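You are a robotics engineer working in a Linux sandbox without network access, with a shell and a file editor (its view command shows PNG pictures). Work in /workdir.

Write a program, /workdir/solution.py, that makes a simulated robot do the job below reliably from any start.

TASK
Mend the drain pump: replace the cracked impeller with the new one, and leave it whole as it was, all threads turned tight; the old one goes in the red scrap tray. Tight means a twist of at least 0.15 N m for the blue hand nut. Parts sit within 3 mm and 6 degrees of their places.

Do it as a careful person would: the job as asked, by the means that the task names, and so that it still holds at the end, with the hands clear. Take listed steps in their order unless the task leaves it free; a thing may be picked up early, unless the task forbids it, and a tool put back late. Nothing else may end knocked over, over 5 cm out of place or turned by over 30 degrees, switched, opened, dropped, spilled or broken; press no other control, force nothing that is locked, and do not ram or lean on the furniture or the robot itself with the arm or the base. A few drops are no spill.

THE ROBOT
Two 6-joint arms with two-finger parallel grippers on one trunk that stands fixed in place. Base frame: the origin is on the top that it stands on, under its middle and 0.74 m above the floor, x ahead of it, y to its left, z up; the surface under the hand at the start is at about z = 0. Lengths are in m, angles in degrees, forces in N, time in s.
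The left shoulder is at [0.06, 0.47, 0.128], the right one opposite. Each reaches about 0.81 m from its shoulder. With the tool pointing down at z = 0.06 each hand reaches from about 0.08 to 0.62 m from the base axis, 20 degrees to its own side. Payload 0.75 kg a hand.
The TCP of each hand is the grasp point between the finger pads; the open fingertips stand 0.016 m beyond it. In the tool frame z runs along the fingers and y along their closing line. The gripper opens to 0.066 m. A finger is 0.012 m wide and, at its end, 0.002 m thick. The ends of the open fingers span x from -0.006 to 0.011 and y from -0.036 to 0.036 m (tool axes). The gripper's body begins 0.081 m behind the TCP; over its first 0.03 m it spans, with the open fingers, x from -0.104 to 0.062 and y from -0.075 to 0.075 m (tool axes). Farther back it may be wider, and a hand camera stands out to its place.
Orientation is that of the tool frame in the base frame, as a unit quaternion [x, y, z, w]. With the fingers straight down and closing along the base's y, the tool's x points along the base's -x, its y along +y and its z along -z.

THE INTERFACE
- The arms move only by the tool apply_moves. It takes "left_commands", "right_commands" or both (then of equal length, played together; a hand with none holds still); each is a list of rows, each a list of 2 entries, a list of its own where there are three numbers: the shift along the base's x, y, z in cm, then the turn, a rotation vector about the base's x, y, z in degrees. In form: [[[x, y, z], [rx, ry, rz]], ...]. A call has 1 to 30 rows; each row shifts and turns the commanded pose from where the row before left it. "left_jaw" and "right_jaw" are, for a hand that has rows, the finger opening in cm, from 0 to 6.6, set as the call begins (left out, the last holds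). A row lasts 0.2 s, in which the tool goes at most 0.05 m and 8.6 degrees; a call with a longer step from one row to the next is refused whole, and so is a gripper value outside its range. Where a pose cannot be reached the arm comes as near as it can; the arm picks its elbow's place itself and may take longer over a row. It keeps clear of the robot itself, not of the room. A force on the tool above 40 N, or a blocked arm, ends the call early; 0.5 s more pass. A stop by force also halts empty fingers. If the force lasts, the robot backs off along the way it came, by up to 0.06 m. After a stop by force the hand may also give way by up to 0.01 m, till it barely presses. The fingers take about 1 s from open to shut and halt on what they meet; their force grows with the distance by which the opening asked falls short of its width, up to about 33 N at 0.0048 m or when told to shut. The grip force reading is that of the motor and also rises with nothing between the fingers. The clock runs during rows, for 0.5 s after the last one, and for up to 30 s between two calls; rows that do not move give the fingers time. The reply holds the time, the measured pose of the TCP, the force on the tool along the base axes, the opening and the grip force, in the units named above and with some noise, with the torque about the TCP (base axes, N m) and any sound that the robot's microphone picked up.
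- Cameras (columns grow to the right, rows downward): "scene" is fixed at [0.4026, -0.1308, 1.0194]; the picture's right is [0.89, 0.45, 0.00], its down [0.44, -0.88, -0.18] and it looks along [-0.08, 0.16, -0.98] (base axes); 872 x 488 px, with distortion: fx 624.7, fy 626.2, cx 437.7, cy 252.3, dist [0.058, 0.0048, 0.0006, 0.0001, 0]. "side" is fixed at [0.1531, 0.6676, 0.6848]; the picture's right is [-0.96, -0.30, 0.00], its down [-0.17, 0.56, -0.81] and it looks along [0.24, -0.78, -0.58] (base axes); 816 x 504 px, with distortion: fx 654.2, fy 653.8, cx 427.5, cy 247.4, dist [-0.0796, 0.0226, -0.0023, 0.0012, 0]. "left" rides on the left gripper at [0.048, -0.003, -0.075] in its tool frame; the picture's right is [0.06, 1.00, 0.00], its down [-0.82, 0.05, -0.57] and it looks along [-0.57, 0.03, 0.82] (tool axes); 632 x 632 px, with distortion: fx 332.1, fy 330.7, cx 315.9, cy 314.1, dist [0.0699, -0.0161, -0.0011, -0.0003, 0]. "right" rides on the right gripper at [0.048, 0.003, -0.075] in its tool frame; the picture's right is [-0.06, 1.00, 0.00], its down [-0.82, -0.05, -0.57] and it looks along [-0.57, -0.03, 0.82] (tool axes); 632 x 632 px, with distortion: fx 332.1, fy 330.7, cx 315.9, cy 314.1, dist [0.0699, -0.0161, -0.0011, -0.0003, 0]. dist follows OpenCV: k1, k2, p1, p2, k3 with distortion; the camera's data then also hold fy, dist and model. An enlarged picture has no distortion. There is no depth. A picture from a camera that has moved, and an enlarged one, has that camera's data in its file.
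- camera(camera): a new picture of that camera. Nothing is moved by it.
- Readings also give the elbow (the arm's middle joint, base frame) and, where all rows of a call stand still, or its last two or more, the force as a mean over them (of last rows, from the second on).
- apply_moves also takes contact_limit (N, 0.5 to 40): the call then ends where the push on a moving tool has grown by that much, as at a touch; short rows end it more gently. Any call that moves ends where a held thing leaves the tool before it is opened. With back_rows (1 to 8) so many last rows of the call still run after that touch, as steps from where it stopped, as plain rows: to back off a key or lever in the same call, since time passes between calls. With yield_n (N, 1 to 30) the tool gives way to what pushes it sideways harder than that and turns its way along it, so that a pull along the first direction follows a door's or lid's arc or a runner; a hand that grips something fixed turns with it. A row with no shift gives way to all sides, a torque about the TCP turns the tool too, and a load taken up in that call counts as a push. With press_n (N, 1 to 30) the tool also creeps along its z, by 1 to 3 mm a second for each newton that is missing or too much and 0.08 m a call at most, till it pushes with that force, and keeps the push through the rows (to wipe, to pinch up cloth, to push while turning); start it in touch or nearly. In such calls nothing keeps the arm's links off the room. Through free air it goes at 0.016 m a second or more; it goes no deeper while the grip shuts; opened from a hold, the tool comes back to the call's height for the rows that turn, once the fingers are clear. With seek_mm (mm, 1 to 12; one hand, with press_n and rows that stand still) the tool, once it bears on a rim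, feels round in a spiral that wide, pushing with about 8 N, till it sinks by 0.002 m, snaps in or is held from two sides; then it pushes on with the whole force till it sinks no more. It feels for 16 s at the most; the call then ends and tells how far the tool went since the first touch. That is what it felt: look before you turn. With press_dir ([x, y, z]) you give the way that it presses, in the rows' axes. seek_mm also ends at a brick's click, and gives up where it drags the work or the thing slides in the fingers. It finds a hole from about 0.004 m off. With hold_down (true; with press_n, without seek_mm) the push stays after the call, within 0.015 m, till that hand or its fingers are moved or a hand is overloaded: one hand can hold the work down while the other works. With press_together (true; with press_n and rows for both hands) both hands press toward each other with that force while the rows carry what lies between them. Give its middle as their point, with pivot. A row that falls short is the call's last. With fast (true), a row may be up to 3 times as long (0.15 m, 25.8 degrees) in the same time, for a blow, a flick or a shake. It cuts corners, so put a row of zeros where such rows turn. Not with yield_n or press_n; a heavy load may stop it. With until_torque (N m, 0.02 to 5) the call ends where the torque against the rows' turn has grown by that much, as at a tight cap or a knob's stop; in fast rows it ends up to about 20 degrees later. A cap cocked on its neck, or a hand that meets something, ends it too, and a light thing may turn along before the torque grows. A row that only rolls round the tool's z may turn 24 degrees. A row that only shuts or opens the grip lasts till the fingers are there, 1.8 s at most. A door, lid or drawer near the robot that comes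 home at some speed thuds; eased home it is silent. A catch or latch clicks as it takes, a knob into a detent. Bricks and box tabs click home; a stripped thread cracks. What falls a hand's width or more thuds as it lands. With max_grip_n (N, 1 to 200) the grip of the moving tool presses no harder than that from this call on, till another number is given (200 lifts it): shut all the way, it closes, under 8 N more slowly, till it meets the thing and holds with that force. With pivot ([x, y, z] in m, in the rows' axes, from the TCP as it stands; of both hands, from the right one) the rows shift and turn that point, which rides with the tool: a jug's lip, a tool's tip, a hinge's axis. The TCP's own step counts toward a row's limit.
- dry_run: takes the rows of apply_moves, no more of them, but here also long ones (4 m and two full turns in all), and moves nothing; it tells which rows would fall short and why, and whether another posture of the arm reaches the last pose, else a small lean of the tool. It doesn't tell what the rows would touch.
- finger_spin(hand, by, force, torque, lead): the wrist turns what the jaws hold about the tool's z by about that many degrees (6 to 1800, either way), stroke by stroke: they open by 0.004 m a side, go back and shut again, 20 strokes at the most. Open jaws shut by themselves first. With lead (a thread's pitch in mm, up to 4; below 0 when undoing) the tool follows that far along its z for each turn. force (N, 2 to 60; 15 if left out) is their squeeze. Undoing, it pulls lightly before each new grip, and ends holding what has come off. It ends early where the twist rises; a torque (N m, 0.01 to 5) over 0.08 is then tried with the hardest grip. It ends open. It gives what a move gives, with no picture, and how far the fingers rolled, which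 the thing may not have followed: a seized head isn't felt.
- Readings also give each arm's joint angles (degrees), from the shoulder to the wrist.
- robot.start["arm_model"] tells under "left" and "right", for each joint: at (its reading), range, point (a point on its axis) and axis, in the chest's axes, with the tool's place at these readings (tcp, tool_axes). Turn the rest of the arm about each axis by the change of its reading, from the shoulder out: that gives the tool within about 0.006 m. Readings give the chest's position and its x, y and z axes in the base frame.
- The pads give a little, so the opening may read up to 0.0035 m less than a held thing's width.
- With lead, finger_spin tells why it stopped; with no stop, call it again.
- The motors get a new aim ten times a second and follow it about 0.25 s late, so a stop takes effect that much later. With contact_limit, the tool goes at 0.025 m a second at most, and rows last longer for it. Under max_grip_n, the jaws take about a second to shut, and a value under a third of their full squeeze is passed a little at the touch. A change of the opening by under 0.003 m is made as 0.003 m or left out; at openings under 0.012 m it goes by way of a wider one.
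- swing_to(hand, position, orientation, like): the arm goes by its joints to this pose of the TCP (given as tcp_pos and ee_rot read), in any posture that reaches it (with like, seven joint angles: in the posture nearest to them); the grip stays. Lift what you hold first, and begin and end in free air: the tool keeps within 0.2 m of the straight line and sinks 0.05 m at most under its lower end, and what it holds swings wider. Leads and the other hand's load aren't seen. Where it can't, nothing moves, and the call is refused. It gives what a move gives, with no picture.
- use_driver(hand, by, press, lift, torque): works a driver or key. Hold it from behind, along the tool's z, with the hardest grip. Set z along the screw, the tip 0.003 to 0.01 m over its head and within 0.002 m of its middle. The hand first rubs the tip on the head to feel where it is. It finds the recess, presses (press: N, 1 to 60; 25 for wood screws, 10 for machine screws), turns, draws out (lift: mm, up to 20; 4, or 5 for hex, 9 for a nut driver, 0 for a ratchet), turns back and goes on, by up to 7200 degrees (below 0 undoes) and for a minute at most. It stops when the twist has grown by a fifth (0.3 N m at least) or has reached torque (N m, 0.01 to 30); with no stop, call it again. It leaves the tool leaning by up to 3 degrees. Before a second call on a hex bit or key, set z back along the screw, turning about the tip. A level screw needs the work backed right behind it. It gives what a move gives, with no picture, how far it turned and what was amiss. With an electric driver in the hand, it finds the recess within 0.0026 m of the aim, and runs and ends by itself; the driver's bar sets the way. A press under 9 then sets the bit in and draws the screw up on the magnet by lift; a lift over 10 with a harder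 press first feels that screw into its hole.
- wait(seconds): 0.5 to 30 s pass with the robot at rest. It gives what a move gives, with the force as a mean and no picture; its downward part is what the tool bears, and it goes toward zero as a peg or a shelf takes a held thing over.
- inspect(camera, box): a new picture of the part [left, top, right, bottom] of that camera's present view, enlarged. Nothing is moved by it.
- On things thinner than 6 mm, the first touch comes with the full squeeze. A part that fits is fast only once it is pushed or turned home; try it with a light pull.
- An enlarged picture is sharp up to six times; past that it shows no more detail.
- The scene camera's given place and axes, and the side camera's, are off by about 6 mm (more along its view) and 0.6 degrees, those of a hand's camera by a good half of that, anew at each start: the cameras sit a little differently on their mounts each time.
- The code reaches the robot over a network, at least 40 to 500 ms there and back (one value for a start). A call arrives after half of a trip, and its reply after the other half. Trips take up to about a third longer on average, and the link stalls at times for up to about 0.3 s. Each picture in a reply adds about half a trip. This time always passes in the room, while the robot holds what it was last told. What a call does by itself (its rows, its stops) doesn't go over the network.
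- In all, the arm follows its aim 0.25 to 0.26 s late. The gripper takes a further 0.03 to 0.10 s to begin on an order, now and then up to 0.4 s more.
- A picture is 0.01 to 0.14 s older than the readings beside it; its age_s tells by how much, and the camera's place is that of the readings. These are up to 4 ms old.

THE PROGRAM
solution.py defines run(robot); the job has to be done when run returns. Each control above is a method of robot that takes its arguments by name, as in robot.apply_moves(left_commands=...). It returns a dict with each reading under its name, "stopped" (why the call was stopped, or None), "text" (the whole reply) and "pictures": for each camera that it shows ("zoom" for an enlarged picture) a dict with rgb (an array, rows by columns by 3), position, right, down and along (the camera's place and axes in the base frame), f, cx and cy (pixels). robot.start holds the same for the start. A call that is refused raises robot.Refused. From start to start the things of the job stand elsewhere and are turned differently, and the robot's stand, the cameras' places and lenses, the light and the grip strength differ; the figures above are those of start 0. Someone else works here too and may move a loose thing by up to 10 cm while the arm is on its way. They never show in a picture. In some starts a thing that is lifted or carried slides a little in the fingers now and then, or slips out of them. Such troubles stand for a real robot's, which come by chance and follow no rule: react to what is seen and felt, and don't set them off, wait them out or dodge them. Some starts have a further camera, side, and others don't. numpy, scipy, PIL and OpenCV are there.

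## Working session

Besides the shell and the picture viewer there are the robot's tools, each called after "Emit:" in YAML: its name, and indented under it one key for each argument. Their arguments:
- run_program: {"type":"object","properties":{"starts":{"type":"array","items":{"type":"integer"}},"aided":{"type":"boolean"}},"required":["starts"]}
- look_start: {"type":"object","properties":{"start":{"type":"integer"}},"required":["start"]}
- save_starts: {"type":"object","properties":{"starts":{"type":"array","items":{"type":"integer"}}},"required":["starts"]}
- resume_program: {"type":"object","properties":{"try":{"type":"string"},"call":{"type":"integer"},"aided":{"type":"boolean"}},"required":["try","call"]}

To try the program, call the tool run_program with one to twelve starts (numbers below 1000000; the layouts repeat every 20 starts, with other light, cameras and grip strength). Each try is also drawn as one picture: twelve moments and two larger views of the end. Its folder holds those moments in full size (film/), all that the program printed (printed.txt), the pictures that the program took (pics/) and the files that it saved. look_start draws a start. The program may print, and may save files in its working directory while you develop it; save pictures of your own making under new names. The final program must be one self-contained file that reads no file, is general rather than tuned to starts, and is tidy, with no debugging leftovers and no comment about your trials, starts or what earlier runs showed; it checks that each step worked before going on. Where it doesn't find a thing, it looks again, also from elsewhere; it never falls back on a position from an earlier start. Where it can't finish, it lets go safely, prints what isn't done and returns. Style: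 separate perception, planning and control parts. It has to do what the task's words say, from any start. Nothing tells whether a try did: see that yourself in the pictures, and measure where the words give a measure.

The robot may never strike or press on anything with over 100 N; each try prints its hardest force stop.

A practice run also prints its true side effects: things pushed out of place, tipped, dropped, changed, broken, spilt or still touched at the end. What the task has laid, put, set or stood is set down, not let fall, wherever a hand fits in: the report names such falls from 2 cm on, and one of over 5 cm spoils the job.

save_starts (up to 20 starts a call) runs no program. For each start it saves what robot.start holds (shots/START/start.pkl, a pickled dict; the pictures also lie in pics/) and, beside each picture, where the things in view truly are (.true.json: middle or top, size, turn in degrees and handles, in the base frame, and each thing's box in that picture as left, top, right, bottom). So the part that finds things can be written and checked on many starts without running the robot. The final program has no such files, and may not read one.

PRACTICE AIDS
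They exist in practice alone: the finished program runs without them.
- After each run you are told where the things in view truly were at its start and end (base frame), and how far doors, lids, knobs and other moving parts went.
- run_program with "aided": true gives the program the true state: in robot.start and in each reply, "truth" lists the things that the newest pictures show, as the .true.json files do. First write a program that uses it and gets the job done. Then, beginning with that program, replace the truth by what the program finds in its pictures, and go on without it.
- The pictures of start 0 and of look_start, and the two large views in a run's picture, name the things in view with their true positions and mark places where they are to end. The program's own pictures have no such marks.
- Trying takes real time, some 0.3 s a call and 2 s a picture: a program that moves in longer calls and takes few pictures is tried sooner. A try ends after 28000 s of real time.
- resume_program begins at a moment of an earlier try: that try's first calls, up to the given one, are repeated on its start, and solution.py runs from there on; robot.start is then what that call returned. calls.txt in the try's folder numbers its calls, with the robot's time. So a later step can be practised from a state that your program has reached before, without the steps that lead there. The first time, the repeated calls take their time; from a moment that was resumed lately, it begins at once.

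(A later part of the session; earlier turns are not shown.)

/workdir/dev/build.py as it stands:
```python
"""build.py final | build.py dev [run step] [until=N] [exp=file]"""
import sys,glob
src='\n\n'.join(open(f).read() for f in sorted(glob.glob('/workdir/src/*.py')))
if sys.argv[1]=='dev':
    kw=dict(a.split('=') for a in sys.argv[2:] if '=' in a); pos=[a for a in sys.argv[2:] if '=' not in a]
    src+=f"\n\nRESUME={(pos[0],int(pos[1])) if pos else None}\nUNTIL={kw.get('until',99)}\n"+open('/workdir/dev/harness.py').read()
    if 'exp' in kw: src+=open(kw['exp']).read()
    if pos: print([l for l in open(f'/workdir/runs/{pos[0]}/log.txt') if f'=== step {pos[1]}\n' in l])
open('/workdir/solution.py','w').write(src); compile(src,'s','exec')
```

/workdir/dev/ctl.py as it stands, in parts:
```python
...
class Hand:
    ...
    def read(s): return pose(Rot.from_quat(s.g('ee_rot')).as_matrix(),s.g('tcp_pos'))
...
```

```bash
cd /workdir; cat src/40_planning.py; cat src/50_control.py
```

```text
# ======================================================================================
# Planning: postures, grasps and paths
# ======================================================================================

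MOVING_JOINTS = [0, 1, 3, 4, 5, 6]  # the third of the seven readings belongs to no joint
ROLL_LIMIT = 162.0                  # how far the last joint is used, either way
STEEPEST = 58.0                     # how far the tool may lean
WAYS = [turn(z=angle) for angle in range(0, 360, 30)]


class Arm:
    """The kinematics of one arm."""

    def __init__(self, model, chest):
        self.start = np.array(model["at"])[MOVING_JOINTS]
        self.ranges = np.array(model["range"])[MOVING_JOINTS]
        self.points = 1000 * (np.array(model["point"])[MOVING_JOINTS] + chest)
        self.axes = unit(np.array(model["axis"])[MOVING_JOINTS])
        self.tool = from_axes(model["tool_axes"], 1000 * np.add(model["tcp"], chest))
        self.shoulder, elbow, wrist = self.points[[1, 2, 4]]
        self.reach = np.linalg.norm(elbow - self.shoulder) + np.linalg.norm(wrist - elbow) - 18
        self.wrist = transform(inverse(self.tool), wrist)
        self.roll_sign = np.sign(self.axes[5] @ self.tool[:3, 2])

    def links(self, joints):
        links = np.tile(np.eye(4), (6, 1, 1))
        links[:, :3, :3] = Rotation.from_rotvec(self.axes * (joints - self.start)[:, None], degrees=True).as_matrix()
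        links[:, :3, 3] = self.points - np.einsum("nij,nj->ni", links[:, :3, :3], self.points)
        return np.array(list(accumulate(links, np.matmul)))

    def pose(self, joints):
        return self.links(joints)[-1] @ self.tool

    def solve(self, pose, joints):
        """The joint angles for a pose, starting from the given ones."""
        for _ in range(40):
            links = self.links(joints)
            reached = links[-1] @ self.tool
            miss = np.hstack(step_between(reached, pose))
            if np.abs(miss).max() < 1e-3:
                break
            axes = np.einsum("nij,nj->ni", links[:, :3, :3], self.axes)
            points = np.einsum("nij,nj->ni", links[:, :3, :3], self.points) + links[:, :3, 3]
            slopes = np.c_[np.radians(np.cross(axes, reached[:3, 3] - points)), axes]
            step = np.linalg.solve(slopes @ slopes.T + 1e-3 * np.eye(6), slopes @ miss)
            joints = joints + step * min(1, 20 / np.abs(step).max())
        return joints

    def stretch(self, pose):
        return np.linalg.norm(transform(pose, self.wrist) - self.shoulder)

    def in_range(self, joints, margin=3.0):
        """The nearest joint angles that keep a margin to their ends."""
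        return np.clip(joints, *(self.ranges + (margin, -margin)).T)

    def posture(self, pose):
        """The joint angles for a pose, or None if the arm can't take it up with ease."""
        if self.stretch(pose) > self.reach or np.linalg.norm(pose[:2, 3] - self.shoulder[:2]) < 130:
            return None
        joints = self.in_range(wrap(self.solve(pose, self.start)), margin=6)
        return joints if np.abs(self.pose(joints) - pose).max() < 0.1 and joints[4] > 12 else None

    def drawn_in(self, pose, slack=0.0):
        """The pose, drawn toward the shoulder as far as the arm's length asks."""
        outward = transform(pose, self.wrist) - self.shoulder
        excess = np.linalg.norm(outward[:2]) - np.sqrt(max((self.reach - slack) ** 2 - outward[2] ** 2, 0))
        return shift(*-unit(outward[:2]) * max(0, excess)) @ pose

    def raised(self, joints, height):
        """The posture with the tool lifted to a height."""
        pose = self.pose(joints)
        return self.in_range(self.solve(self.drawn_in(shift(z=max(0, height - pose[2, 3])) @ pose), joints))

    def sweep(self, postures, stride=30.0):
        """Evenly spaced postures along straight moves of the joints."""
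        path = []
        for start, end in zip(postures, postures[1:]):
            length = np.linalg.norm(self.pose(end)[:3, 3] - self.pose(start)[:3, 3])
            count = int(max(1, np.ceil(length / stride), np.ceil(np.abs(end - start).max() / 7)))
            path += [start + (end - start) * (k + 1) / count for k in range(count)]
        return path


@dataclass
class Plan:
    """How a part gets from where it is to its goal, or to a stopover from which it is taken anew."""
    hand: object
    hold: np.ndarray  # the tool's pose in the part's frame
    goal: np.ndarray
    is_stopover: bool = False


def hold_on(part, angle, lean):
    """The tool's pose in a part's frame, leaning about the line along which the fingers close."""
    if part.is_spanned(turn(y=lean) @ DOWN):
        return turn(z=angle) @ shift(z=1.4) @ turn(y=lean) @ DOWN @ shift(x=-3, z=-8)
    dip = max(8, *-transform(turn(y=lean), np.array([[-8.7, 0, -8]]))[:, 2])  # of the fingertips under the pads
    return turn(z=angle) @ shift(z=part.grip_height - 16 + dip) @ turn(y=lean) @ shift(z=8) @ DOWN


def holds_on(part, pose):
    """The ways to take a part as it lies, with the fingers closing along a level line."""
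    if tilt(pose) < 10:
        leans = (0,) if part.thread and part.fitted and pose[2, 3] > 60 else range(-40, 41, 8)
        return [hold_on(part, angle - heading(pose), lean) for lean, angle in product(leans, range(0, 360, 15))]
    upward = np.degrees(np.arctan2(pose[2, 1], pose[2, 0]))
    angles = upward + np.arange(0, 360, 30 if tilt(pose) > 170 else 180)
    holds = [hold_on(part, angle, lean) @ shift(z=-2.5) for angle, lean in product(angles, range(-175, 181, 5))]
    return [hold for hold in holds if tilt(pose @ hold @ DOWN) < STEEPEST
            and part.shape.distance(transform(hold, gripper_points(part.opening(hold)))) > 1
            and fingers(part.width(hold) + 6).distance(transform(inverse(hold), part.shape.corners)) > 2]


def backed_off(tool, pose, distance):
    """The tool's pose on its way to or from a part: over one that stands, back along the fingers from one that lies."""
    return shift(z=distance) @ tool if tilt(pose) < 60 else tool @ shift(z=-distance)


def headroom(part, pose):
    """How far a part is lifted straight up from a pose: clear of the pump, or of the things on the table."""
    return max(part.mouth + 8 - pose[2, 3], 10.0) if pose[2, 3] > 60 else 45.0


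def awkwardness(arm, tool):
    strain = np.interp(arm.reach - arm.stretch(tool), (0, 30, 70), (18, 4, 0))
    return strain + np.interp(tilt(tool @ DOWN), (0, 32, 90), (0, 8, 40)) + 0.04 * abs(heading(tool @ DOWN))


def lookout(bench, arm, place, height):
    """A pose from which the hand's camera sees a place, or None."""
    outward = np.degrees(np.arctan2(*(place[:2, 3] - arm.shoulder[:2])[::-1]))
    for standoff, rise, angle in product((20, 70, 120), (0, 40, 80), (0, outward, outward + 45, outward - 45)):
        wish = shift(*place[:2, 3], height + rise) @ turn(z=angle) @ shift(x=-standoff) @ DOWN
        tool = arm.drawn_in(wish, slack=10)
        sees, points = apart(tool, wish) < 70 or angle == outward, transform(tool, OPEN_GRIPPER)
        if sees and arm.posture(tool) is not None and bench.takes_in(points) and bench.clearance(points) > 25:
            return tool
    return None


def hardship(bench, hand, part, pose, hold):
    """What speaks against lifting a part from a pose, or lowering it there; infinite where that can't be done."""
    tool, rise, opening = pose @ hold, headroom(part, pose), part.opening(hold)
    tools = [tool, shift(z=rise) @ tool, backed_off(tool, pose, rise)]
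    points = np.vstack([transform(each, gripper_points(opening)) for each in tools])
    if (points[:, 2].min() < 6 or transform(tool, fingers(opening).corners)[:, 2].min() < 0.5
            or not bench.takes_in(points) or any(hand.arm.posture(each) is None for each in tools)):
        return np.inf
    clearance = bench.clearance(points, but=part)
    cramp = np.interp(clearance, (6, 15), (6, 0)) + 40 * hand.failed_to_reach(tool) if clearance > 6 else np.inf
    if pose[2, 3] < 60 or cramp == np.inf:
        return cramp
    views = [hand.preview(each, part.width(hold)).behind((part.shape, each @ inverse(hold))) for each in tools[:2]]
    in_sight = min(len(visible_edges(view, bench.pump_bodies(but=part), bench.pump)) for view in views)
    return cramp + 0.1 * max(0, 200 - in_sight) if in_sight > 1.5 * FEW_SAMPLES else np.inf


def transfers(bench, hands, part, start, goals):
    """The ways to take a part from a start to a goal, the easiest first. `goals` lists those for an arm and a hold."""
    plans, queue, hardships = [], [], {}
    for hand, hold in product(hands, holds_on(part, start)):
        if hand.arm.stretch(start @ hold) < hand.arm.reach:
            cost = awkwardness(hand.arm, start @ hold)
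            for rank, goal in enumerate(goals(hand.arm, hold)):
                if hand.arm.stretch(goal @ hold) < hand.arm.reach and tilt(goal @ hold @ DOWN) < STEEPEST:
                    queue.append((cost + awkwardness(hand.arm, goal @ hold) + 0.01 * rank, len(plans), 0))
                    plans.append(Plan(hand, hold, goal))
    heapify(queue)
    while queue:
        cost, index, ends_judged = heappop(queue)
        plan = plans[index]
        if ends_judged == 2:
            yield plan
            continue
        pose = (start, plan.goal)[ends_judged]
        key = plan.hand.side, (np.round(pose @ plan.hold, 2) + 0).tobytes()
        if key not in hardships:
            hardships[key] = hardship(bench, plan.hand, part, pose, plan.hold)
        if hardships[key] < np.inf:
            heappush(queue, (cost + hardships[key], index, ends_judged + 1))


def stopovers(part, spots, tilts, hold):
    """The poses, at these tilts, in which a held part can be left at the spots with the fingers closing level."""
    spin = turn(z=np.degrees(np.arctan2(hold[0, 1], hold[1, 1])))
    angles = sorted({wrap(side * angle) for side in SIDES for angle in tilts}, key=abs)
    poses = [part.on_table(turn(y=angle) @ spin) for angle in angles
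             if tilt(turn(y=angle) @ spin @ hold @ DOWN) < STEEPEST]
    return [spot @ way @ pose for pose, spot, way in product(poses, spots, WAYS)]


def plan_transfer(bench, hands, part, goals):
    """The easiest way to a goal, or else to a stopover that leads there; None if there is neither.

    At a stopover the part either stands upright for a new hold, or lies so that it can be stood up.
    """
    def easiest(start, goals):
        return next(transfers(bench, hands, part, start, goals), None)

    def leaving(spots, *tilts):
        return lambda arm, hold: stopovers(part, spots, tilts, hold)

    plan = easiest(part.pose, goals)
    if plan is not None:
        return plan
    arms = [hand.arm for hand in hands]
    spots = [spot for some in (arms, arms[:1], arms[1:]) for spot in free_spots(bench, some, part, 0)[:1]]
    standing = leaving([spot for spot in spots if easiest(spot, goals)], 0, part.rights)
    plan, tried = easiest(part.pose, standing), set()
    if plan is not None:
        return replace(plan, is_stopover=True)
    for plan in transfers(bench, hands, part, part.pose, leaving(spots, part.tilts[1])):
        key = (np.round(plan.goal[:3, 2:], 1) + 0).tobytes()
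        if key not in tried and easiest(plan.goal, standing):
            return replace(plan, is_stopover=True)
        tried.add(key)
    return None


def place_to_leave(bench, hand):
    """The easiest pose in which a hand can leave its load on the table, upright if that can be done; or None."""
    part, hold = hand.load, inverse(hand.held)
    poses = stopovers(part, free_spots(bench, [hand.arm], part, 0)[::3], (part.rights, *part.tilts), hold)
    poses.sort(key=lambda pose: tilt(pose) + awkwardness(hand.arm, pose @ hold))
    return next((pose for pose in poses if hardship(bench, hand, part, pose, hold) < np.inf), None)


def free_spots(bench, arms, part, angle, count=8):
    """Places on the bare table to stand a part, handy for the arms but away from other things, the best first."""
    upright = turn(z=angle)
    footprint = transform(upright, part.shape.corners[::2])
    usable = (mean_within(bench.bare, np.abs(footprint[:, :2]).max() + 15) > 0.98) & (GRID[..., 0] > 80)
    for arm in arms:
        distances = np.linalg.norm(GRID[..., :2] - arm.shoulder[:2], axis=2)
        usable &= (distances > 270) & (distances < 400 + 70 * len(arms))
    spots = []
    for place in GRID[::10, ::10][usable[::10, ::10]]:
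        gap = bench.gap(footprint + place, but=part)
        if gap > 25:
            cost = abs(apart(shift(*place), bench.pump) - 200) + 8 * max(0, 60 - gap)
            spots.append((cost, shift(*place) @ upright))
    return [spot for _, spot in sorted(spots, key=lambda spot: spot[0])[:count]]


def open_ways(bench, arms, part, length):
    """The directions in which a part can slide over the table by a length, those first that end in most room."""
    corners, ways = transform(part.pose, part.shape.corners), []
    for way in WAYS:
        gaps = [bench.gap(corners + run * way[:3, 0], but=part) for run in np.linspace(0, length, 7)]
        end = corners + length * way[:3, 0]
        if min(gaps[1:]) > min(gaps[0] - 1, 10) and end[:, 0].min() > 20 and bench.takes_in(end):
            distance = min(np.linalg.norm(end.mean(0)[:2] - arm.shoulder[:2]) for arm in arms)
            ways.append((0.4 * abs(distance - 370) - min(gaps[-1], 120), way))
    return [way for _, way in sorted(ways, key=lambda way: way[0])]


def plan_nudge(bench, hands, part, length=80.0):
    """The hand, and the poses at the ends of a stroke, whose fingertips push a part to more room; or None."""
    corners, gripper = transform(part.pose, part.shape.corners), gripper_points(part.radius)
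    whole = np.vstack([gripper, fingers(part.radius).corners])
    leans = [np.eye(4), *[turn(*lean * way[:3, 0]) for lean in (15, 30, 45) for way in WAYS[::2]]]
    for way, lean, flip in product(open_ways(bench, [hand.arm for hand in hands], part, length), leans, (0, 180)):
        tool, ahead = lean @ way @ turn(z=flip) @ DOWN, way[:3, 0]
        tips = transform(tool, whole)[np.argsort(transform(tool, whole)[:, 2])[:4]]
        tool = shift(*corners.mean(0)[:2] - tips.mean(0)[:2], 8 - tips[:, 2].min()) @ tool
        clear = [run for run in range(0, 120, 5)
                 if part.shape.distance(transform(inverse(part.pose) @ shift(*-run * ahead) @ tool, whole)) > 10]
        stroke = [shift(*(run - clear[0]) * ahead) @ tool for run in np.linspace(0, length + 10, 7)] if clear else []
        poses = [shift(z=rise) @ pose for pose in stroke for rise in (0, 60)]
        points = np.vstack([whole[:0], *[transform(pose, whole) for pose in poses]])
        if poses and bench.takes_in(points) and bench.clearance(points, but=part) > 6:
            for hand in hands:
                if all(hand.arm.posture(pose) is not None for pose in (*poses[:2], *poses[-2:])):
                    return hand, stroke[0], stroke[-1]
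    return None


def plan_path(bench, arm, start, end, points, load=None):
    """The lowest path to a posture over the end, on which the points, given in the tool's frame, stay clear."""
    for height in range(100, 380, 20):
        over_start, over_end = arm.raised(start, height), arm.raised(end, height)
        crossing = [over_start, *arm.sweep([over_start, over_end], stride=15)]
        if bench.clearance(np.vstack([transform(arm.pose(joints), points) for joints in crossing]), load) > 20:
            break
    return arm.sweep([start, over_start, over_end])
# ======================================================================================
# Control: one hand
# ======================================================================================

PLAY = np.array([0.12, 1.1, 0.33, 0.08, 0.18, 0.12])  # how far each joint trails its aim through friction
SAG = np.array([0.0, -0.8, -0.3, 0.0, 0.0, 0.0])      # about how far above each joint its aim has to lie
NEAR_VIEW, WIDE_VIEW = (0.1, 0.03, 0.9, 0.83), (0, 0, 1, 1)


class Setback(Exception):
    """A step has not worked, and may be tried again."""


class Link:
    """The robot, with the latest of its readings."""

    def __init__(self, robot):
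        self.robot, self.start, self.reply = robot, robot.start, robot.start

    def order(self, control, **arguments):
        try:
            self.reply = getattr(self.robot, control)(**arguments)
        except self.robot.Refused as refusal:
            raise Setback(f"a move was refused ({refusal})") from refusal
        return self.reply

    def look(self, camera, window=WIDE_VIEW):
        size = np.shape(self.start["pictures"][camera]["rgb"])[1::-1]
        box = np.round(np.multiply(window, size * 2)).astype(int).tolist()
        return View(self.robot.inspect(camera=camera, box=box)["pictures"]["zoom"])


class Hand:
    """Moves one arm to true poses, making up for its play, its sag and the error of its readings."""

    def __init__(self, link, side):
        self.link, self.side = link, side
        self.arm = Arm(link.start["arm_model"][side], np.array(link.start["chest position"]))
        self.aim, self.bias = self.read_pose, SAG  # the commanded pose, and what each joint's aim needs on top
        self.adrift = True                         # whether the commanded pose is known only roughly
        self.offset, self.lean_error, self.roll_error = np.zeros(3), np.eye(4), np.eye(4)
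        self.given_eye = self.eye = inverse(self.read_pose) @ View(link.start["pictures"][side]).camera
        self.first_view = link.look(side, NEAR_VIEW)
        self.load = self.held = None               # the part in the fingers, and its pose in the tool's frame
        self.resting_pose = shift(self.arm.shoulder[0] + 230, self.arm.shoulder[1], 300) @ DOWN
        self.resting = self.aligned = False
        self.unreached = []                        # the poses that the arm has fallen short of

    # ---- readings

    def reading(self, name):
        return np.array(self.link.reply[f"{self.side}_{name}"])

    @property
    def read_pose(self):
        return from_axes(Rotation.from_quat(self.reading("ee_rot")).as_matrix().T, 1000 * self.reading("tcp_pos"))

    @property
    def joints(self):
        return self.arm.solve(self.read_pose, self.reading("joint angles")[MOVING_JOINTS])

    @property
    def opening(self):
        return 1000 * float(self.reading("gripper_width"))

    def grips(self, part):
        return any(abs(self.opening - width + 1) < 3.5 for width in part.widths)

    def failed_to_reach(self, tool):
        return any(apart(tool, other) < 50 and np.linalg.norm(step_between(tool, other)[1]) < 20
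                   for other in self.unreached)

    @property
    def pose(self):
        return self.true_pose(self.read_pose)

    def true_pose(self, read):
        return placed(self.lean_error @ read @ self.roll_error, read[:3, 3] + self.offset)

    def as_read(self, true):
        return placed(inverse(self.lean_error) @ true @ inverse(self.roll_error), true[:3, 3] - self.offset)

    # ---- the camera

    def look(self, window=NEAR_VIEW):
        view = self.link.look(self.side, window)
        return self.attach(view, self.true_pose(view.camera @ inverse(self.given_eye)))

    def attach(self, view, tool, opening=None):
        view.tool, view.camera, view.screens = tool, tool @ self.eye, [(fingers(opening or self.opening), tool)]
        return view

    def preview(self, tool, opening):
        """A view with the camera's place and bounds as they would be at a pose."""
        return self.attach(copy(self.first_view), tool, opening)

    def correct(self, view, true):
        """Takes in that the tool truly stood at this pose when the view was taken."""
        read = self.as_read(view.tool)
        self.roll_error = turn(z=heading(inverse(read) @ true))
        self.lean_error = placed(true @ inverse(read @ self.roll_error), np.zeros(3))
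        self.offset, self.aligned = true[:3, 3] - read[:3, 3], True
        self.attach(view, true)

    # ---- moves

    def send(self, aims, opening=None, turn_limit=8.4, **options):
        """Takes the commanded pose through the aims, in rows that are short enough."""
        if opening is not None:
            options[f"{self.side}_jaw"] = min(opening, FULL_OPENING) / 10
        rows, ends = [], [self.aim]
        for aim in aims:
            move, rotation = step_between(ends[-1], aim)
            count = int(max(1, np.ceil(np.linalg.norm(move) / 48), np.ceil(np.linalg.norm(rotation) / turn_limit)))
            for left in range(count, 0, -1):
                move, rotation = step_between(ends[-1], aim)
                move, rotation = np.round(move / left, 1), np.round(rotation / left, 2)
                rows.append([(move / 10).round(2).tolist(), rotation.tolist()])
                ends.append(stepped(ends[-1], move, rotation))
        for first in range(0, len(rows), 30):
            reply = self.link.order("apply_moves", **{f"{self.side}_commands": rows[first:first + 30]}, **options)
            self.aim = ends[min(first + 30, len(rows))]
            if reply["stopped"] or "out of reach" in reply["text"]:
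                self.aim, self.adrift = self.read_pose, True
                if "until_torque" in options and "torque grew" in (reply["stopped"] or ""):
                    return
                if not reply["stopped"]:
                    self.unreached.append(ends[-1])
                raise Setback(f"the {self.side} hand was held up ({reply['stopped'] or 'out of reach'})")

    def lag(self):
        """How far each joint trails its aim, the bias apart."""
        joints = self.joints
        return self.arm.solve(self.aim, joints) - joints - self.bias

    def follow(self, path, learning=0.5, **options):
        """Moves through postures. Each joint's aim leads it by its play, in the way that it goes."""
        start = posture = self.joints
        lead, way, aims = np.clip(self.lag(), -0.6 * PLAY, 0.6 * PLAY), np.zeros(6), []
        for joints in path:
            moves = np.abs(joints - posture) > (0.05, 0.07, 0.1, 0.1, 0.1, 0.1)
            way = np.where(moves, np.sign(joints - posture), way)
            lead, posture = np.where(moves, way * PLAY, lead), np.where(moves, joints, posture)
            aims.append(self.arm.pose(self.arm.in_range(posture + lead + self.bias)))
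        self.send(aims, **options)
        lag, has_moved = self.lag(), (way != 0) & (np.abs(self.joints - start) > 0.1)
        friction = np.where(has_moved, way * PLAY, np.clip(lag, -0.7 * PLAY, 0.7 * PLAY))
        self.bias = np.clip(self.bias + learning * (lag - friction), SAG - 2.5, SAG + 2.5)

    def move(self, target, stride=25.0, **options):
        """Moves the tool along a straight line."""
        start, path = self.read_pose, [self.joints]
        move, rotation = step_between(start, self.as_read(target))
        count = int(max(1, np.ceil(np.linalg.norm(move) / stride), np.ceil(np.linalg.norm(rotation) / 6)))
        for share in np.linspace(0, 1, count + 1)[1:]:
            path.append(self.arm.solve(stepped(start, share * move, share * rotation), path[-1]))
        self.follow(path[1:], **options)

    def settle(self, target, aside=0.6):
        """Moves to a pose, and corrects until the readings agree. Returns the distance that remains."""
        for _ in range(6):
            move, rotation = step_between(self.pose, target)
            if np.linalg.norm(move[:2]) < aside and abs(move[2]) < 1.5 and np.linalg.norm(rotation) < 0.8:
                break
            self.move(target)
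            if self.reading("contact_force")[2] > 20:
                self.relax()
                raise Setback(f"the {self.side} hand has come to bear on something")
        return np.linalg.norm(step_between(self.pose, target)[0])

    def travel(self, bench, target):
        """Goes to a pose over everything that stands in the way."""
        end = self.arm.posture(self.as_read(target))
        if end is None:
            end = wrap(self.arm.solve(self.as_read(target), self.arm.start))
        points = [gripper_points(self.opening), fingers(self.opening).corners]
        if self.load:
            points += [transform(self.held, np.vstack([self.load.shape.corners, self.load.shape.edges[::4, :3]]))]
        self.resting = False
        self.follow(plan_path(bench, self.arm, self.joints, end, np.vstack(points), self.load), learning=1)
        self.follow(self.arm.sweep([self.joints, end]))

    def rest(self, bench):
        """Goes out of the way. There, in free air, a commanded pose that is adrift is set anew."""
        if not self.resting:
            self.travel(bench, self.resting_pose)
            self.resting = True
        if self.adrift:
            aim = self.as_read(self.resting_pose)
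            reply = self.link.order("swing_to", hand=self.side, position=(aim[:3, 3] / 1000).tolist(),
                                    orientation=Rotation.from_matrix(aim[:3, :3]).as_quat().tolist(),
                                    like=self.reading("joint angles").tolist())
            self.aim, self.bias, self.adrift = aim, SAG, bool(reply["stopped"])

    def lift(self, height, **options):
        self.move(shift(z=height) @ self.pose, **options)

    def creep(self, target, step, force, lag=8.0):
        """Goes up or down the target's plumb line in steps. Tells whether something held it back before the target."""
        start = self.pose[2, 3] - target[2, 3]
        for height in np.linspace(start, 0, int(np.ceil(abs(start) / step)) + 1)[1:]:
            self.move(shift(z=height) @ target, learning=0)
            resistance = np.sign(start) * np.array([self.reading("contact_force")[2],
                                                    self.pose[2, 3] - target[2, 3] - height])
            if (resistance > (force, lag)).any():
                return True
        return False

    def relax(self, **options):
        """Stops pushing against what the hand touches, and against the joints' friction, through which they creep."""
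        self.send([self.arm.pose(self.joints + self.bias)], **options)

    def set_jaws(self, opening, **options):
        self.send([self.aim], opening=opening, **options)

    def grip(self, part):
        self.set_jaws(0)
        self.relax()
        if not self.grips(part):
            part.lose()
            raise Setback(f"the fingers didn't close on the {part.name}")

    def let_go(self):
        self.relax()
        part, self.load = self.load, None
        part.pose = self.pose @ self.held
        self.set_jaws(part.opening(inverse(self.held)))

    @property
    def twist(self):
        """The last joint's angle, counted anticlockwise as seen from behind the hand."""
        return -self.arm.roll_sign * self.joints[5]

    def roll(self, angle, rise=0.0, rate=23.0, **options):
        """Turns the tool about its own axis, anticlockwise as seen from behind it."""
        shares = np.linspace(0, 1, int(abs(angle) / rate) + 2)[1:]
        aims = [shift(z=rise * share) @ self.aim @ turn(z=-angle * share) for share in shares]
        self.send(aims, turn_limit=23.5, **options)
```

```bash
cd /workdir; cat src/34_parts.py; cat dev/e_lay.py; cat dev/harness.py
```

```text
# ======================================================================================
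# Perception: the parts, and what is known of the bench
# ======================================================================================

CLEAR, FAIR = 0.75, 0.55  # qualities of a match: one that needs no second search, and one that is still believed
FEW_SAMPLES = 60          # a match for the pump with fewer edge samples isn't believed
WORK_AREA = (440, 570)    # how far the hands go beyond the pump, and to either side of the trunk


@dataclass(eq=False)
class Part:
    name: str
    shape: Shape
    colour: Callable
    radius: float        # of the patch that it makes, seen from above
    grip_height: float   # of the TCP over its underside
    widths: tuple        # at which it is gripped: round its neck, and across its disc if the fingers span that
    seat: np.ndarray     # its place in the pump's frame
    mouth: float         # the height in the pump at which it begins to slide onto its place
    period: float        # the turn after which it looks the same; 0 if it is round
    tilts: tuple         # at which it can lie on the table
    rights: float        # the tilt from which it surely settles upright
    thread: float = 0.0  # how far over its seat its thread takes hold
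    fitted: bool = True  # whether it is in the pump
    seated: bool = True  # whether it sits there as it should
    pose: np.ndarray = None

    @property
    def middle(self):
        return np.array([0, 0, self.shape.corners[:, 2].max() / 2])

    def is_spanned(self, hold):
        """Whether the fingers close across its disc, as they do when they come from its side or from below."""
        return len(self.widths) > 1 and tilt(hold @ DOWN) > 62

    def width(self, hold=DOWN):
        return self.widths[1] if self.is_spanned(hold) else self.widths[0]

    def opening(self, hold=DOWN):
        return min(self.width(hold) + 16, FULL_OPENING)

    def spun(self, pose, spacing):
        """The pose, turned about the part's axis in all the ways that look different."""
        return [pose @ turn(z=angle) for angle in np.arange(0, max(self.period, 1), spacing)]

    def nearest(self, pose, other):
        """Of all poses that look the same as this one, the nearest to the other."""
        spin = heading(inverse(other) @ pose)
        return pose @ turn(z=(wrap(spin, self.period) if self.period else 0) - spin)

    def on_table(self, rotation):
        """The pose in which the part, turned so, touches the table with its middle over the origin."""
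        pose = rotation @ shift(*-self.middle)
        return shift(z=-transform(pose, self.shape.corners)[:, 2].min()) @ pose

    def lying(self, place, angle):
        """The poses in which the part can lie at a place, tilted by an angle."""
        poses = [self.on_table(pose) for pose in self.spun(turn(y=angle), 15 if angle == 0 else 30)]
        return [place @ turn(z=way) @ pose for pose in poses for way in range(0, 360, 20 if angle % 180 else 360)]

    def take_pose(self, match):
        """Takes its pose from a match, if that can be believed."""
        if match.quality < FAIR or match.samples < 40:
            return False
        pose = levelled(match.pose) if tilt(match.pose) < 6 else match.pose
        self.pose = pose if self.pose is None else self.nearest(pose, self.pose)
        return True

    def lose(self):
        self.pose, self.fitted, self.seated = None, False, False


class Bench:
    """Where the pump, its parts and the other things stand."""

    def __init__(self, shoulders):
        self.fixtures = [TRUNK, *[(PEDESTAL, shift(*shoulder[:2])) for shoulder in shoulders]]
        self.nuts = [Part("hand nut", NUT, is_blue, 13.5, 23.5, (27,), seat, 118.3, 0, (0, 90, 180), 12, thread=7)
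                     for seat in NUT_SEATS]
        self.cover = Part("cover", COVER, is_grey, 38, 55, (27,), COVER_SEAT, 118.3, 180, (0, 117, 180), 35)
        self.sieve = Part("sieve", SIEVE, is_green, 35, 26, (33,), SIEVE_SEAT, 94, 0, (0, 127, 180), 45)
        self.old_impeller = Part("cracked impeller", IMPELLER, is_brown, 26, 27, (15, 53), IMPELLER_SEAT, 98.3, 60,
                                 (0, 132), 45)
        self.new_impeller = replace(self.old_impeller, name="new impeller", colour=is_white, fitted=False, seated=False)
        self.parts = [*self.nuts, self.cover, self.sieve, self.old_impeller, self.new_impeller]
        self.pump = self.tray = self.leaflet = self.bare = None

    def place_pump(self, pose):
        self.pump = pose
        for part in self.parts:
            if part.fitted:
                part.pose = pose @ part.seat

    def pump_bodies(self, but=None):
        """The pump with the parts that are in it, in its own frame."""
        return alone(PUMP) + [(part.shape, inverse(self.pump) @ part.pose)
                              for part in self.parts if part.fitted and part is not but]

    def bodies(self, but=None):
        bodies = [*self.fixtures, self.leaflet, (PUMP, self.pump), (TRAY, self.tray)]
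        bodies += [(part.shape, part.pose) for part in self.parts if part is not but]
        return [body for body in bodies if body is not None and body[1] is not None]

    def takes_in(self, points):
        """Whether the points lie over that part of the table on which the work is done."""
        return bool((points[:, 0] < self.pump[0, 3] + WORK_AREA[0]).all() and (abs(points[:, 1]) < WORK_AREA[1]).all())

    def in_tray(self, part):
        return (np.abs(transform(inverse(self.tray) @ part.pose, part.middle)) < (55, 45, 25)).all()

    def gap(self, points, but=None):
        """The least distance from the points to anything on the table."""
        return min(shape.distance(transform(inverse(pose), points)) for shape, pose in self.bodies(but))

    def clearance(self, points, but=None):
        return min(points[:, 2].min(), self.gap(points, but))

    def is_twin(self, part, pose):
        """Whether what was seen at a pose is the other part of the same shape."""
        twins = [twin for twin in self.parts if twin.shape is part.shape and twin is not part and twin.pose is not None]
        return any(np.linalg.norm((pose - twin.pose)[:3] @ (*part.middle, 1)) < 20 for twin in twins)


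def calibrate_eye(view, opening):
    """The camera's true pose on the tool, from where the fingers show; None if they don't show clearly."""
    guesses = [shift(*view.camera[:3, 2] * depth) @ view.tool for depth in (-8, -4, 0, 4, 8)]
    background = view.only(lambda red, blue, light: light > -1)
    background.screens = []
    match = search(background, alone(finger_edges(opening)), guesses, (5, 5, 5, 0.6, 0.6, 0.6), reach=40, keep=5)
    return inverse(match.pose) @ view.camera if match.quality > 0.93 else None


def match_pump(view, bodies, pump):
    """The pump's match in a hand's view: near where it is expected, or else wherever the arm's errors allow."""
    spread, wide_spread = (6, 6, 6, 2, 2, 3), (12, 12, 10, 3, 3, 4)
    match = best(fit(view, bodies, pump, spread, CLOSE), search(view, bodies, [pump], spread, reach=24))
    for leans, enough in (((-3, 0, 3), CLEAR), (range(-9, 10, 3), 0.7)):
        if match.quality < enough:
            guesses = [shift(z=rise) @ about(view.tool[:3, 3], turn(x, y, z)) @ pump
                       for rise, x, y, z in product((-5, 5), leans, leans, range(-8, 9, 4))]
            wide = search(view, bodies, guesses, wide_spread, reach=110, keep=4 * len(leans))
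            match = best_supported(match, wide, fit(view, bodies, wide.pose, wide_spread))
    return match


def right_way_round(view, match):
    """Of a match for the closed pump and its half turn, the one that more of the picture speaks for."""
    other = fit(view, CLOSED_PUMP, match.pose @ turn(z=180), (6, 6, 6, 2, 2, 3), reaches=(3, 2, 2))
    return best_supported(match, other)


def match_part(view, part, reach):
    """The match for a loose part near its pose, in any heading."""
    bodies, spread = alone(part.shape), (10, 10, 4, 1, 1, 6)
    guesses = [shift(z=rise) @ part.pose for rise in (0, -4, 4)]
    match = search(view, bodies, guesses, spread, reach)
    if match.quality > CLEAR:
        return match
    guesses = [shift(z=rise) @ pose for pose in part.spun(part.pose, 7.5) for rise in (-8, -3, 3, 8)]
    return best(match, search(view, bodies, guesses, spread, reach, keep=6))


def in_colour(view, part, match):
    """The match, or a void one if the picture doesn't have the part's colour there, be it in shade."""
    pixels = view.pixels(transform(match.pose, visible_edges(view, alone(part.shape), match.pose)[:, :3]))
    if len(pixels) < 20:
        return NO_MATCH
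    columns, rows = np.round(0.85 * pixels + 0.15 * pixels.mean(0)).astype(int).T
    coloured = view.mask(lambda red, blue, light: part.colour(red, blue, light + 0.5))
    return match if coloured[rows, columns].mean() > 0.25 else NO_MATCH


def match_stray(view, bench, part, places):
    """The match for a part that lies in any way near one of the places."""
    bodies, spread = alone(part.shape), (10, 10, 6, 3, 3, 10)
    matches = [search(view, bodies, part.lying(shift(z=rise) @ place, angle), spread, reach=40)
               for place, angle, rise in product(places, part.tilts, (-5, 5))]
    matches = [in_colour(view, part, match) for match in matches if not bench.is_twin(part, match.pose)]
    return best_supported(NO_MATCH, *matches)


def match_fallen_back(view, part, pump):
    """The match for a part that has come to rest at or over its place in the pump, perhaps askew."""
    seat, leans = pump @ part.seat, [(0, 0), (12, 0), (-12, 0), (0, 12), (0, -12)]
    guesses = [shift(z=rise) @ pose @ turn(*lean) for pose in part.spun(seat, 15)
               for rise, lean in product(np.arange(0, part.mouth - seat[2, 3] + 6, 6), leans)]
    return in_colour(view, part, search(view, alone(part.shape), guesses, (8, 8, 6, 8, 8, 8), reach=50, keep=10))


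def match_fitted(view, part, pump):
    """The match for a part in the pump: on its seat, unless the picture clearly shows it stuck on its way down."""
    bodies, seat = alone(part.shape), placed(levelled(part.pose), (pump @ part.seat)[:3, 3])
    seated = search(view, bodies, [seat], (1, 1, 0.3, 0.5, 0.5, 3), reach=4)
    stuck = search(view, bodies, [shift(z=rise) @ part.pose for rise in (0, 3, 6, -3)], (1, 1, 4, 2, 2, 3), 6, keep=4)
    return in_colour(view, part, stuck if stuck.quality > seated.quality + 0.1 else seated)


def match_held(view, part, held):
    """The match, in the tool's frame, for a part that may have slid or swivelled between the fingers."""
    into_tool, view = inverse(view.tool), copy(view)
    view.camera, view.screens = into_tool @ view.camera, [(shape, into_tool @ pose) for shape, pose in view.screens]

    def among(depths, swivels, reach):
        guesses = [shift(z=depth) @ about((0, 0, 8), turn(y=swivel)) @ centred(held)
                   for depth, swivel in product(depths, swivels)]
        return search(view, alone(part.shape), guesses, (3, 0.6, 3, 0.8, 3, 4), reach, keep=5)

    match = among((0, -2, 2), (0, -5, 5), reach=24)
    return match if match.quality > 0.65 else best(match, among(range(-8, 17, 3), range(-30, 31, 6), reach=40))


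def centred(held):
    """A pose in the tool's frame as the flat fingers force it: the part's axis midway between them."""
    axis = held[:3, 2]
    return placed(turn(*np.degrees(np.cross(axis, unit(axis * (1, 0, 1))))) @ held, held[:3, 3] * (1, 0, 1))


def stray_places(view, bench, part):
    """Patches of a part's colour that no other thing on the bench accounts for."""
    eye, places = view.camera[:3, 3], patches(view, part.colour, part.radius, part.middle[2])
    others = [(shape, inverse(pose)) for shape, pose in bench.bodies(but=part)]
    return [place for place in places if bench.takes_in(transform(place, ring(40, 0)[:, :3])) and not any(
        shape.hides(transform(into_shape, eye), transform(into_shape @ place, part.middle[None]), 4)[0]
        for shape, into_shape in others)]

def experiment(job):
    b=job.bench; rng=np.random.default_rng(int(abs(np.sum(_B.start['pictures']['scene']['position'])*1e6)))
    for i,(_,step,a) in enumerate(job.steps()[:5]):
        if not job.attempt(step,*a): return print('FAILED early')
    for part in (b.new_impeller,b.sieve,b.cover,b.new_impeller):
        def lay():
            job.eyes.take_stock()
            spots=[s for h in job.hands for s in free_spots(b,[h.arm],part,0,count=40)]
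            spots=[spots[k] for k in rng.permutation(len(spots))[:3]]; ways=[turn(z=rng.uniform(0,360)) for _ in range(3)]
            def goals(arm,hold):
                spin=turn(z=np.degrees(np.arctan2(hold[0,1],hold[1,1])))
                return [s@w@part.on_table(turn(y=t)@spin) for s in spots for w in ways for t in (88,-88)]
            hand,goal=job.fetch(part,goals); job.set_down(hand,goal)
        def stand():
            job.eyes.take_stock()
            spots={h.arm:free_spots(b,[h.arm],part,0) for h in job.hands}
            job.set_down(*job.fetch(part,lambda arm,hold:[s@w for s in spots[arm][:2] for w in WAYS] if tilt(hold@DOWN)<FIRM_LEAN else []))
        _p('=== lay',part.name)
        if not job.attempt(lay): return print('FAILED to lay',part.name)
        _truth(); print('lies',part.name,None if part.pose is None else (np.round(part.pose[:2,3]),round(tilt(part.pose)),round(np.degrees(np.arctan2(*part.pose[1::-1,2])))))
        _p('=== stand',part.name)
        if not job.attempt(stand): print('FAILED to stand',part.name); job.attempt(job.free_hands)
        _truth()
    print('DONE')
# ---------------- development harness (appended to the program by dev/build.py) ----------------
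import pickle as _pk, io as _io, os as _os, time as _time, traceback as _tb, functools as _ft
np.set_printoptions(linewidth=220,suppress=True,precision=1)
class _Bot:
    def __init__(s,r): s.r=r; s.start=r.start; s.Refused=r.Refused; s.n=0; s.t=r.start.get('time',0); s.truth=None; s.last=r.start
    def __getattr__(s,k):
        f=getattr(s.r,k)
        def g(**a):
            s.n+=1; r=f(**a); s.t=r.get('time',s.t); s.truth=r.get('truth',s.truth); s.last=r
            if r.get('stopped'): _p('STOP',r['stopped'])
            if 'sound' in r['text'].lower() or 'heard' in r['text'].lower(): _p('SOUND',[l for l in r['text'].splitlines() if 'sound' in l.lower() or 'heard' in l.lower()])
            return r
        return g
_B=None; _depth=[0]; _views=[0]
_log=open('log.txt','w',buffering=1); _print=print
def _p(*a): _print(f'{_B.n:4d} {_B.t:6.1f}'+'  '*_depth[0],*a,file=_log)
def print(*a,**k):
    _p('!!',*a); _print(_B.n,*[str(x)[:600 if 'File' in str(x) else 130] for x in a],**k)
    if 'Setback' in str(a[:1]) and _B.start.get('truth'): _truth()
def _sh(T): return 'None' if T is None else f'{np.round(T[:3,3],1)} r{np.round(turn_of(T),1)}'
def _hs(T): return f'{np.round(T[:3,3],1)} lean{np.round(np.degrees(T[:2,2]),1)} yaw{heading(T@DOWN):.0f}'
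class _P(_pk.Pickler):
    def persistent_id(s,o):
        if o is _B: return '_B'
        if isinstance(o,(type,Shape)) or callable(o):
            for k,v in globals().items():
                if v is o and not k.startswith('_'): return k
class _U(_pk.Unpickler):
    def persistent_load(s,k): return globals()[k]
def _dump(o,f):
    with open(f,'wb') as h: _P(h).dump(o)
def _wrap(owner,name,before=None,after=None,indent=False):
    f=getattr(owner,name) if owner else globals()[name]
    @_ft.wraps(f)
    def g(*a,**k):
        if before: before(*a,**k)
        _depth[0]+=indent
        try: r=f(*a,**k)
        finally: _depth[0]-=indent
        if after: after(r,*a,**k)
        return r
    if owner: setattr(owner,name,g)
    else: globals()[name]=g
def _searched(m,view,bodies,guesses,spread,reach=30,keep=3):
    names={id(v):k for k,v in globals().items() if isinstance(v,Shape)}
    d=step_between(guesses[0],m.pose); _p(f'search#{_views[0]}',names.get(id(bodies[0][0]),'?'),len(bodies),f'q={m.quality:.2f} n={m.samples} d',d[0],d[1],'at',m.pose[:3,3])
    _dump(dict(rgb=view.rgb.astype(np.uint8),focal=view.focal,centre=view.centre,camera=view.camera,tool=getattr(view,'tool',None),screens=view.screens,bodies=bodies,guesses=guesses,spread=spread,reach=reach,keep=keep,match=m),f's{_views[0]:03d}.pkl'); _views[0]+=1
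_wrap(None,'search',after=_searched)
_wrap(None,'plan_transfer',after=lambda p,b,h,part,*a:_p('plan',p and (p.hand.side,_hs(part.pose@p.hold),'->',_hs(p.goal@p.hold),p.is_stopover)))
_wrap(Hand,'correct',after=lambda r,h,*a:_p('corr',h.offset,turn_of(h.lean_error),round(turn_of(h.roll_error)[2],1),'at',_hs(h.pose),'held '+_sh(DOWN@h.held) if h.load else ''))
_wrap(Hand,'travel',after=lambda r,h,b,t,**k:_p('travel',h.side,_hs(t),'miss',step_between(t,h.pose)[0],'bias',h.bias))
_wrap(Hand,'settle',after=lambda r,h,t,**k:_p('settle miss',*step_between(t,h.pose)))
def _moved(r,h,t,**k):
    if k.get('learning')==0: _p('  step miss',step_between(t,h.pose)[0],'z',round(h.pose[2,3],1),'F',h.reading('contact_force'))
_wrap(Hand,'move',after=_moved)
_wrap(Hand,'roll',after=lambda r,h,a,**k:_p('roll',round(a),_hs(h.pose),'F',h.reading('contact_force'),'T',h.reading('wrist_torque').tolist(),'w',round(h.opening,1)))
for _c,_n,_f in [(c,n,f) for c in (Job,Surveyor) for n,f in vars(c).items()]+[(Hand,'let_go',Hand.let_go)]:
    if callable(_f) and not _n.startswith('_') and _n not in('steps','attempt','wind_back','plan','take_bearings','check_load','spot','sight','follow_thread','stand_clear','overviews','nearest_hand','correct_by_pump','look_at_scene','find'):
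        _wrap(_c,_n,before=lambda j,*a,_n=_n,**k:_p('>',_n,*[x.name if isinstance(x,Part) else f'{x.side} w={x.opening:.1f}' for x in a if isinstance(x,(Part,Hand))]),indent=True)
def _truth(only=''):
    r=_B.inspect(camera='scene',box=[0,0,800,480])
    _p('TRUTH',[(t['name'][-8:],[round(1e3*x) for x in t['centre']],t['yaw'],t['tilt']) for t in r.get('truth',[]) if 'centre' in t and only in t['name'] and 'leaf' not in t['name']])
_run=run
def run(robot):
    global _B
    _B=_Bot(robot)
    if RESUME:
        job,_B.n=_U(open(f'/workdir/runs/{RESUME[0]}/job{RESUME[1]}.pkl','rb')).load(); first=RESUME[1]
        before=[h.read_pose for h in job.hands]; job.eyes.link.reply=_B.wait(seconds=0.5)
        for h,was in zip(job.hands,before):
            if np.abs(h.read_pose-was)[:3,3].max()>(8 if h.resting else 3): return print('RESUME DIVERGED',h.side,_sh(was),_sh(h.read_pose))
    else: job,first=Job(_B),0
    try:
        if 'experiment' in globals(): return experiment(job)
        for i,(_,step,arguments) in enumerate(job.steps()):
            if i<first: continue
            _dump((job,_B.n),f'job{i}.pkl'); _p(f'=== step {i}')
            if i>=UNTIL: break
            if not job.attempt(step,*arguments): print('FAILED at step',i); break
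        else: print('DONE')
    except Exception: print(''.join(l for l in _tb.format_exc().splitlines(True) if 'File' in l and ', in g' not in l)[-500:],_tb.format_exc()[-200:])

_order0=Link.order
def _order(self,control,**a):
    r=_order0(self,control,**a)
    if 'out of reach' in r['text']: _p('REACH',[l[:400] for l in r['text'].splitlines() if 'reach' in l],r['left_joint angles'],r['right_joint angles'])
    return r
Link.order=_order
```

```bash
cd /workdir; python3 dev/build.py dev exp=dev/e_lay.py; wc -l solution.py
```

```text
1982 solution.py
```

Emit:
run_program:
  starts: [80,81,88,97]
  aided: true

```text
start 80: the program ran to its end; ended at 1159 s after 816 calls; force stops 0; side effects: none; picture: runs/044_start80/film.png
truly, at the start (base frame, m): new impeller middle [0.47, -0.011, 0.014], turned -56.0 degrees; fluff sieve middle [0.33, 0.05, 0.103], turned -90.0 degrees; pump cover middle [0.33, 0.05, 0.121], turned -90.0 degrees; blue hand nut middle [0.33, 0.116, 0.113], turned -90.0 degrees; blue hand nut middle [0.33, -0.016, 0.113], turned -90.0 degrees; red scrap tray top [0.441, -0.142, 0.003], turned -90.0 degrees; red scrap tray middle [0.441, -0.142, 0.018], turned -90.0 degrees
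truly, at the end (base frame, m): new impeller middle [0.278, -0.125, 0.014], turned 30.0 degrees; fluff sieve middle [0.18, -0.223, 0.015], turned -113.0 degrees; pump cover middle [0.301, -0.281, 0.027], turned -91.0 degrees; blue hand nut middle [0.256, 0.237, 0.013], turned -154.0 degrees; blue hand nut middle [0.179, -0.084, 0.013], turned -157.0 degrees; cracked impeller middle [0.33, 0.05, 0.092], turned -90.0 degrees; red scrap tray top [0.441, -0.142, 0.003], turned -90.0 degrees; red scrap tray middle [0.441, -0.142, 0.018], turned -90.0 degrees
317 lies new impeller (array([ 238., -196.]), 132, 72)
433 lies sieve (array([ 101., -176.]), 124, 110)
595 lies cover (array([ 337., -419.]), 114, -6)
673 Setback: the new impeller isn't where it was.
723 lies new impeller (array([ 285., -282.]), 132, -118)
728 Setback: no hand could take the new impeller to its place from where it lay.
816 DONE

start 81: the program ran to its end; ended at 978 s after 782 calls; force stops 0; side effects: none; picture: runs/044_start81/film.png
truly, at the start (base frame, m): new impeller middle [0.227, -0.075, 0.014], turned 140.0 degrees; fluff sieve middle [0.33, 0.05, 0.103], turned -90.0 degrees; pump cover middle [0.33, 0.05, 0.121], turned -90.0 degrees; blue hand nut middle [0.33, 0.116, 0.113], turned -90.0 degrees; blue hand nut middle [0.33, -0.016, 0.113], turned -90.0 degrees; red scrap tray top [0.417, -0.151, 0.003], turned 41.0 degrees; red scrap tray middle [0.417, -0.151, 0.018], turned 41.0 degrees
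truly, at the end (base frame, m): new impeller middle [0.205, -0.096, 0.014], turned 59.0 degrees; fluff sieve middle [0.103, 0.102, 0.015], turned 104.0 degrees; pump cover middle [0.322, 0.262, 0.027], turned -91.0 degrees; blue hand nut middle [0.181, 0.182, 0.013], turned -157.0 degrees; blue hand nut middle [0.141, -0.016, 0.013], turned -158.0 degrees; cracked impeller middle [0.33, 0.05, 0.092], turned -90.0 degrees; red scrap tray top [0.417, -0.151, 0.003], turned 41.0 degrees; red scrap tray middle [0.417, -0.151, 0.018], turned 41.0 degrees; leaflet middle [0.657, -0.02, 0.133], turned -83.0 degrees
333 lies new impeller (array([ 179., -190.]), 132, -75)
416 Setback: the sieve isn't where it was.
471 lies sieve (array([445., 192.]), 125, 87)
590 lies cover (array([472., 370.]), 118, 175)
715 lies new impeller (array([ 176., -208.]), 131, 79)
782 DONE

start 88: the program ran to its end; ended at 1324 s after 978 calls; force stops 0; side effects: none; picture: runs/044_start88/film.png
truly, at the start (base frame, m): new impeller middle [0.1, 0.106, 0.014], turned -21.0 degrees; fluff sieve middle [0.23, 0.1, 0.103], turned -90.0 degrees; pump cover middle [0.23, 0.1, 0.121], turned -90.0 degrees; blue hand nut middle [0.23, 0.166, 0.113], turned -90.0 degrees; blue hand nut middle [0.23, 0.034, 0.113], turned -90.0 degrees; red scrap tray top [0.23, -0.24, 0.003], turned -90.0 degrees; leaflet middle [0.48, 0.2, 0.133], turned -104.0 degrees; red scrap tray middle [0.23, -0.24, 0.018], turned -90.0 degrees
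truly, at the end (base frame, m): new impeller middle [0.103, 0.076, 0.014], turned 28.0 degrees; fluff sieve middle [0.145, -0.081, 0.015], turned -78.0 degrees; pump cover middle [0.399, -0.316, 0.027], turned -122.0 degrees; blue hand nut middle [0.283, 0.299, 0.013], turned -134.0 degrees; blue hand nut middle [0.32, 0.381, 0.013], turned -15.0 degrees; cracked impeller middle [0.23, 0.1, 0.092], turned -90.0 degrees; red scrap tray top [0.23, -0.24, 0.003], turned -90.0 degrees; red scrap tray middle [0.23, -0.24, 0.018], turned -90.0 degrees; leaflet middle [0.48, 0.2, 0.133], turned -104.0 degrees
307 lies new impeller (array([214., 238.]), 133, 100)
314 Setback: the left hand was held up (out of reach).
458 lies sieve (array([245., -64.]), 127, 98)
476 Setback: no hand could take the sieve to its place from where it lay.
513 Setback: no hand could take the sieve to its place from where it lay.
571 Setback: the sieve isn't where it was.
669 lies cover (array([ 507., -300.]), 119, 156)
678 Setback: the cover isn't where it was.
698 Setback: the cover isn't where it was.
773 Setback: the right hand was held up (stopped in row 1 (right hand): the held thing left the tool; the commanded pose is now the me
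860 lies new impeller (array([ 96., 165.]), 131, 96)
978 DONE

start 97: the program ran to its end; ended at 1057 s after 716 calls; force stops 0; side effects: none; picture: runs/044_start97/film.png
truly, at the start (base frame, m): new impeller middle [0.305, -0.084, 0.014], turned -148.0 degrees; fluff sieve middle [0.23, 0.1, 0.103], turned -90.0 degrees; pump cover middle [0.23, 0.1, 0.121], turned -90.0 degrees; blue hand nut middle [0.23, 0.166, 0.113], turned -90.0 degrees; blue hand nut middle [0.23, 0.034, 0.113], turned -90.0 degrees; red scrap tray top [0.23, -0.24, 0.003], turned -90.0 degrees; red scrap tray middle [0.23, -0.24, 0.018], turned -90.0 degrees; leaflet middle [0.549, 0.016, 0.133], turned -72.0 degrees
truly, at the end (base frame, m): new impeller middle [0.14, -0.073, 0.014], turned -87.0 degrees; fluff sieve middle [0.341, 0.525, 0.022], turned 57.0 degrees; pump cover middle [0.379, 0.36, 0.027], turned -89.0 degrees; blue hand nut middle [0.279, 0.303, 0.013], turned -132.0 degrees; blue hand nut middle [0.1, 0.206, 0.013], turned -13.0 degrees; cracked impeller middle [0.23, 0.1, 0.092], turned -90.0 degrees; red scrap tray top [0.23, -0.24, 0.003], turned -90.0 degrees; red scrap tray middle [0.23, -0.24, 0.018], turned -90.0 degrees; leaflet middle [0.549, 0.016, 0.133], turned -72.0 degrees
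324 lies new impeller (array([ 380., -112.]), 131, 174)
463 Setback: the sieve is nowhere to be seen.
499 Setback: the sieve is nowhere to be seen.
535 Setback: the sieve is nowhere to be seen.
571 Setback: the sieve is nowhere to be seen.
607 Setback: the sieve is nowhere to be seen.
643 Setback: the sieve is nowhere to be seen.
679 Setback: the sieve is nowhere to be seen.
715 Setback: the sieve is nowhere to be seen.
716 FAILED to lay sieve
```

```bash
cd /workdir; python3 dev/build.py final; awk 'length>120' solution.py | wc -l; python3 -m pyflakes solution.py 2>&1 | head; python3 -c "import ast;ast.parse(open('solution.py').read())"; wc -l solution.py; rm -rf dev/src_045; cp -r src dev/src_045; cp solution.py dev/sol_045.py
```

```text
0
python3.13: No module named pyflakes
1865 solution.py
```

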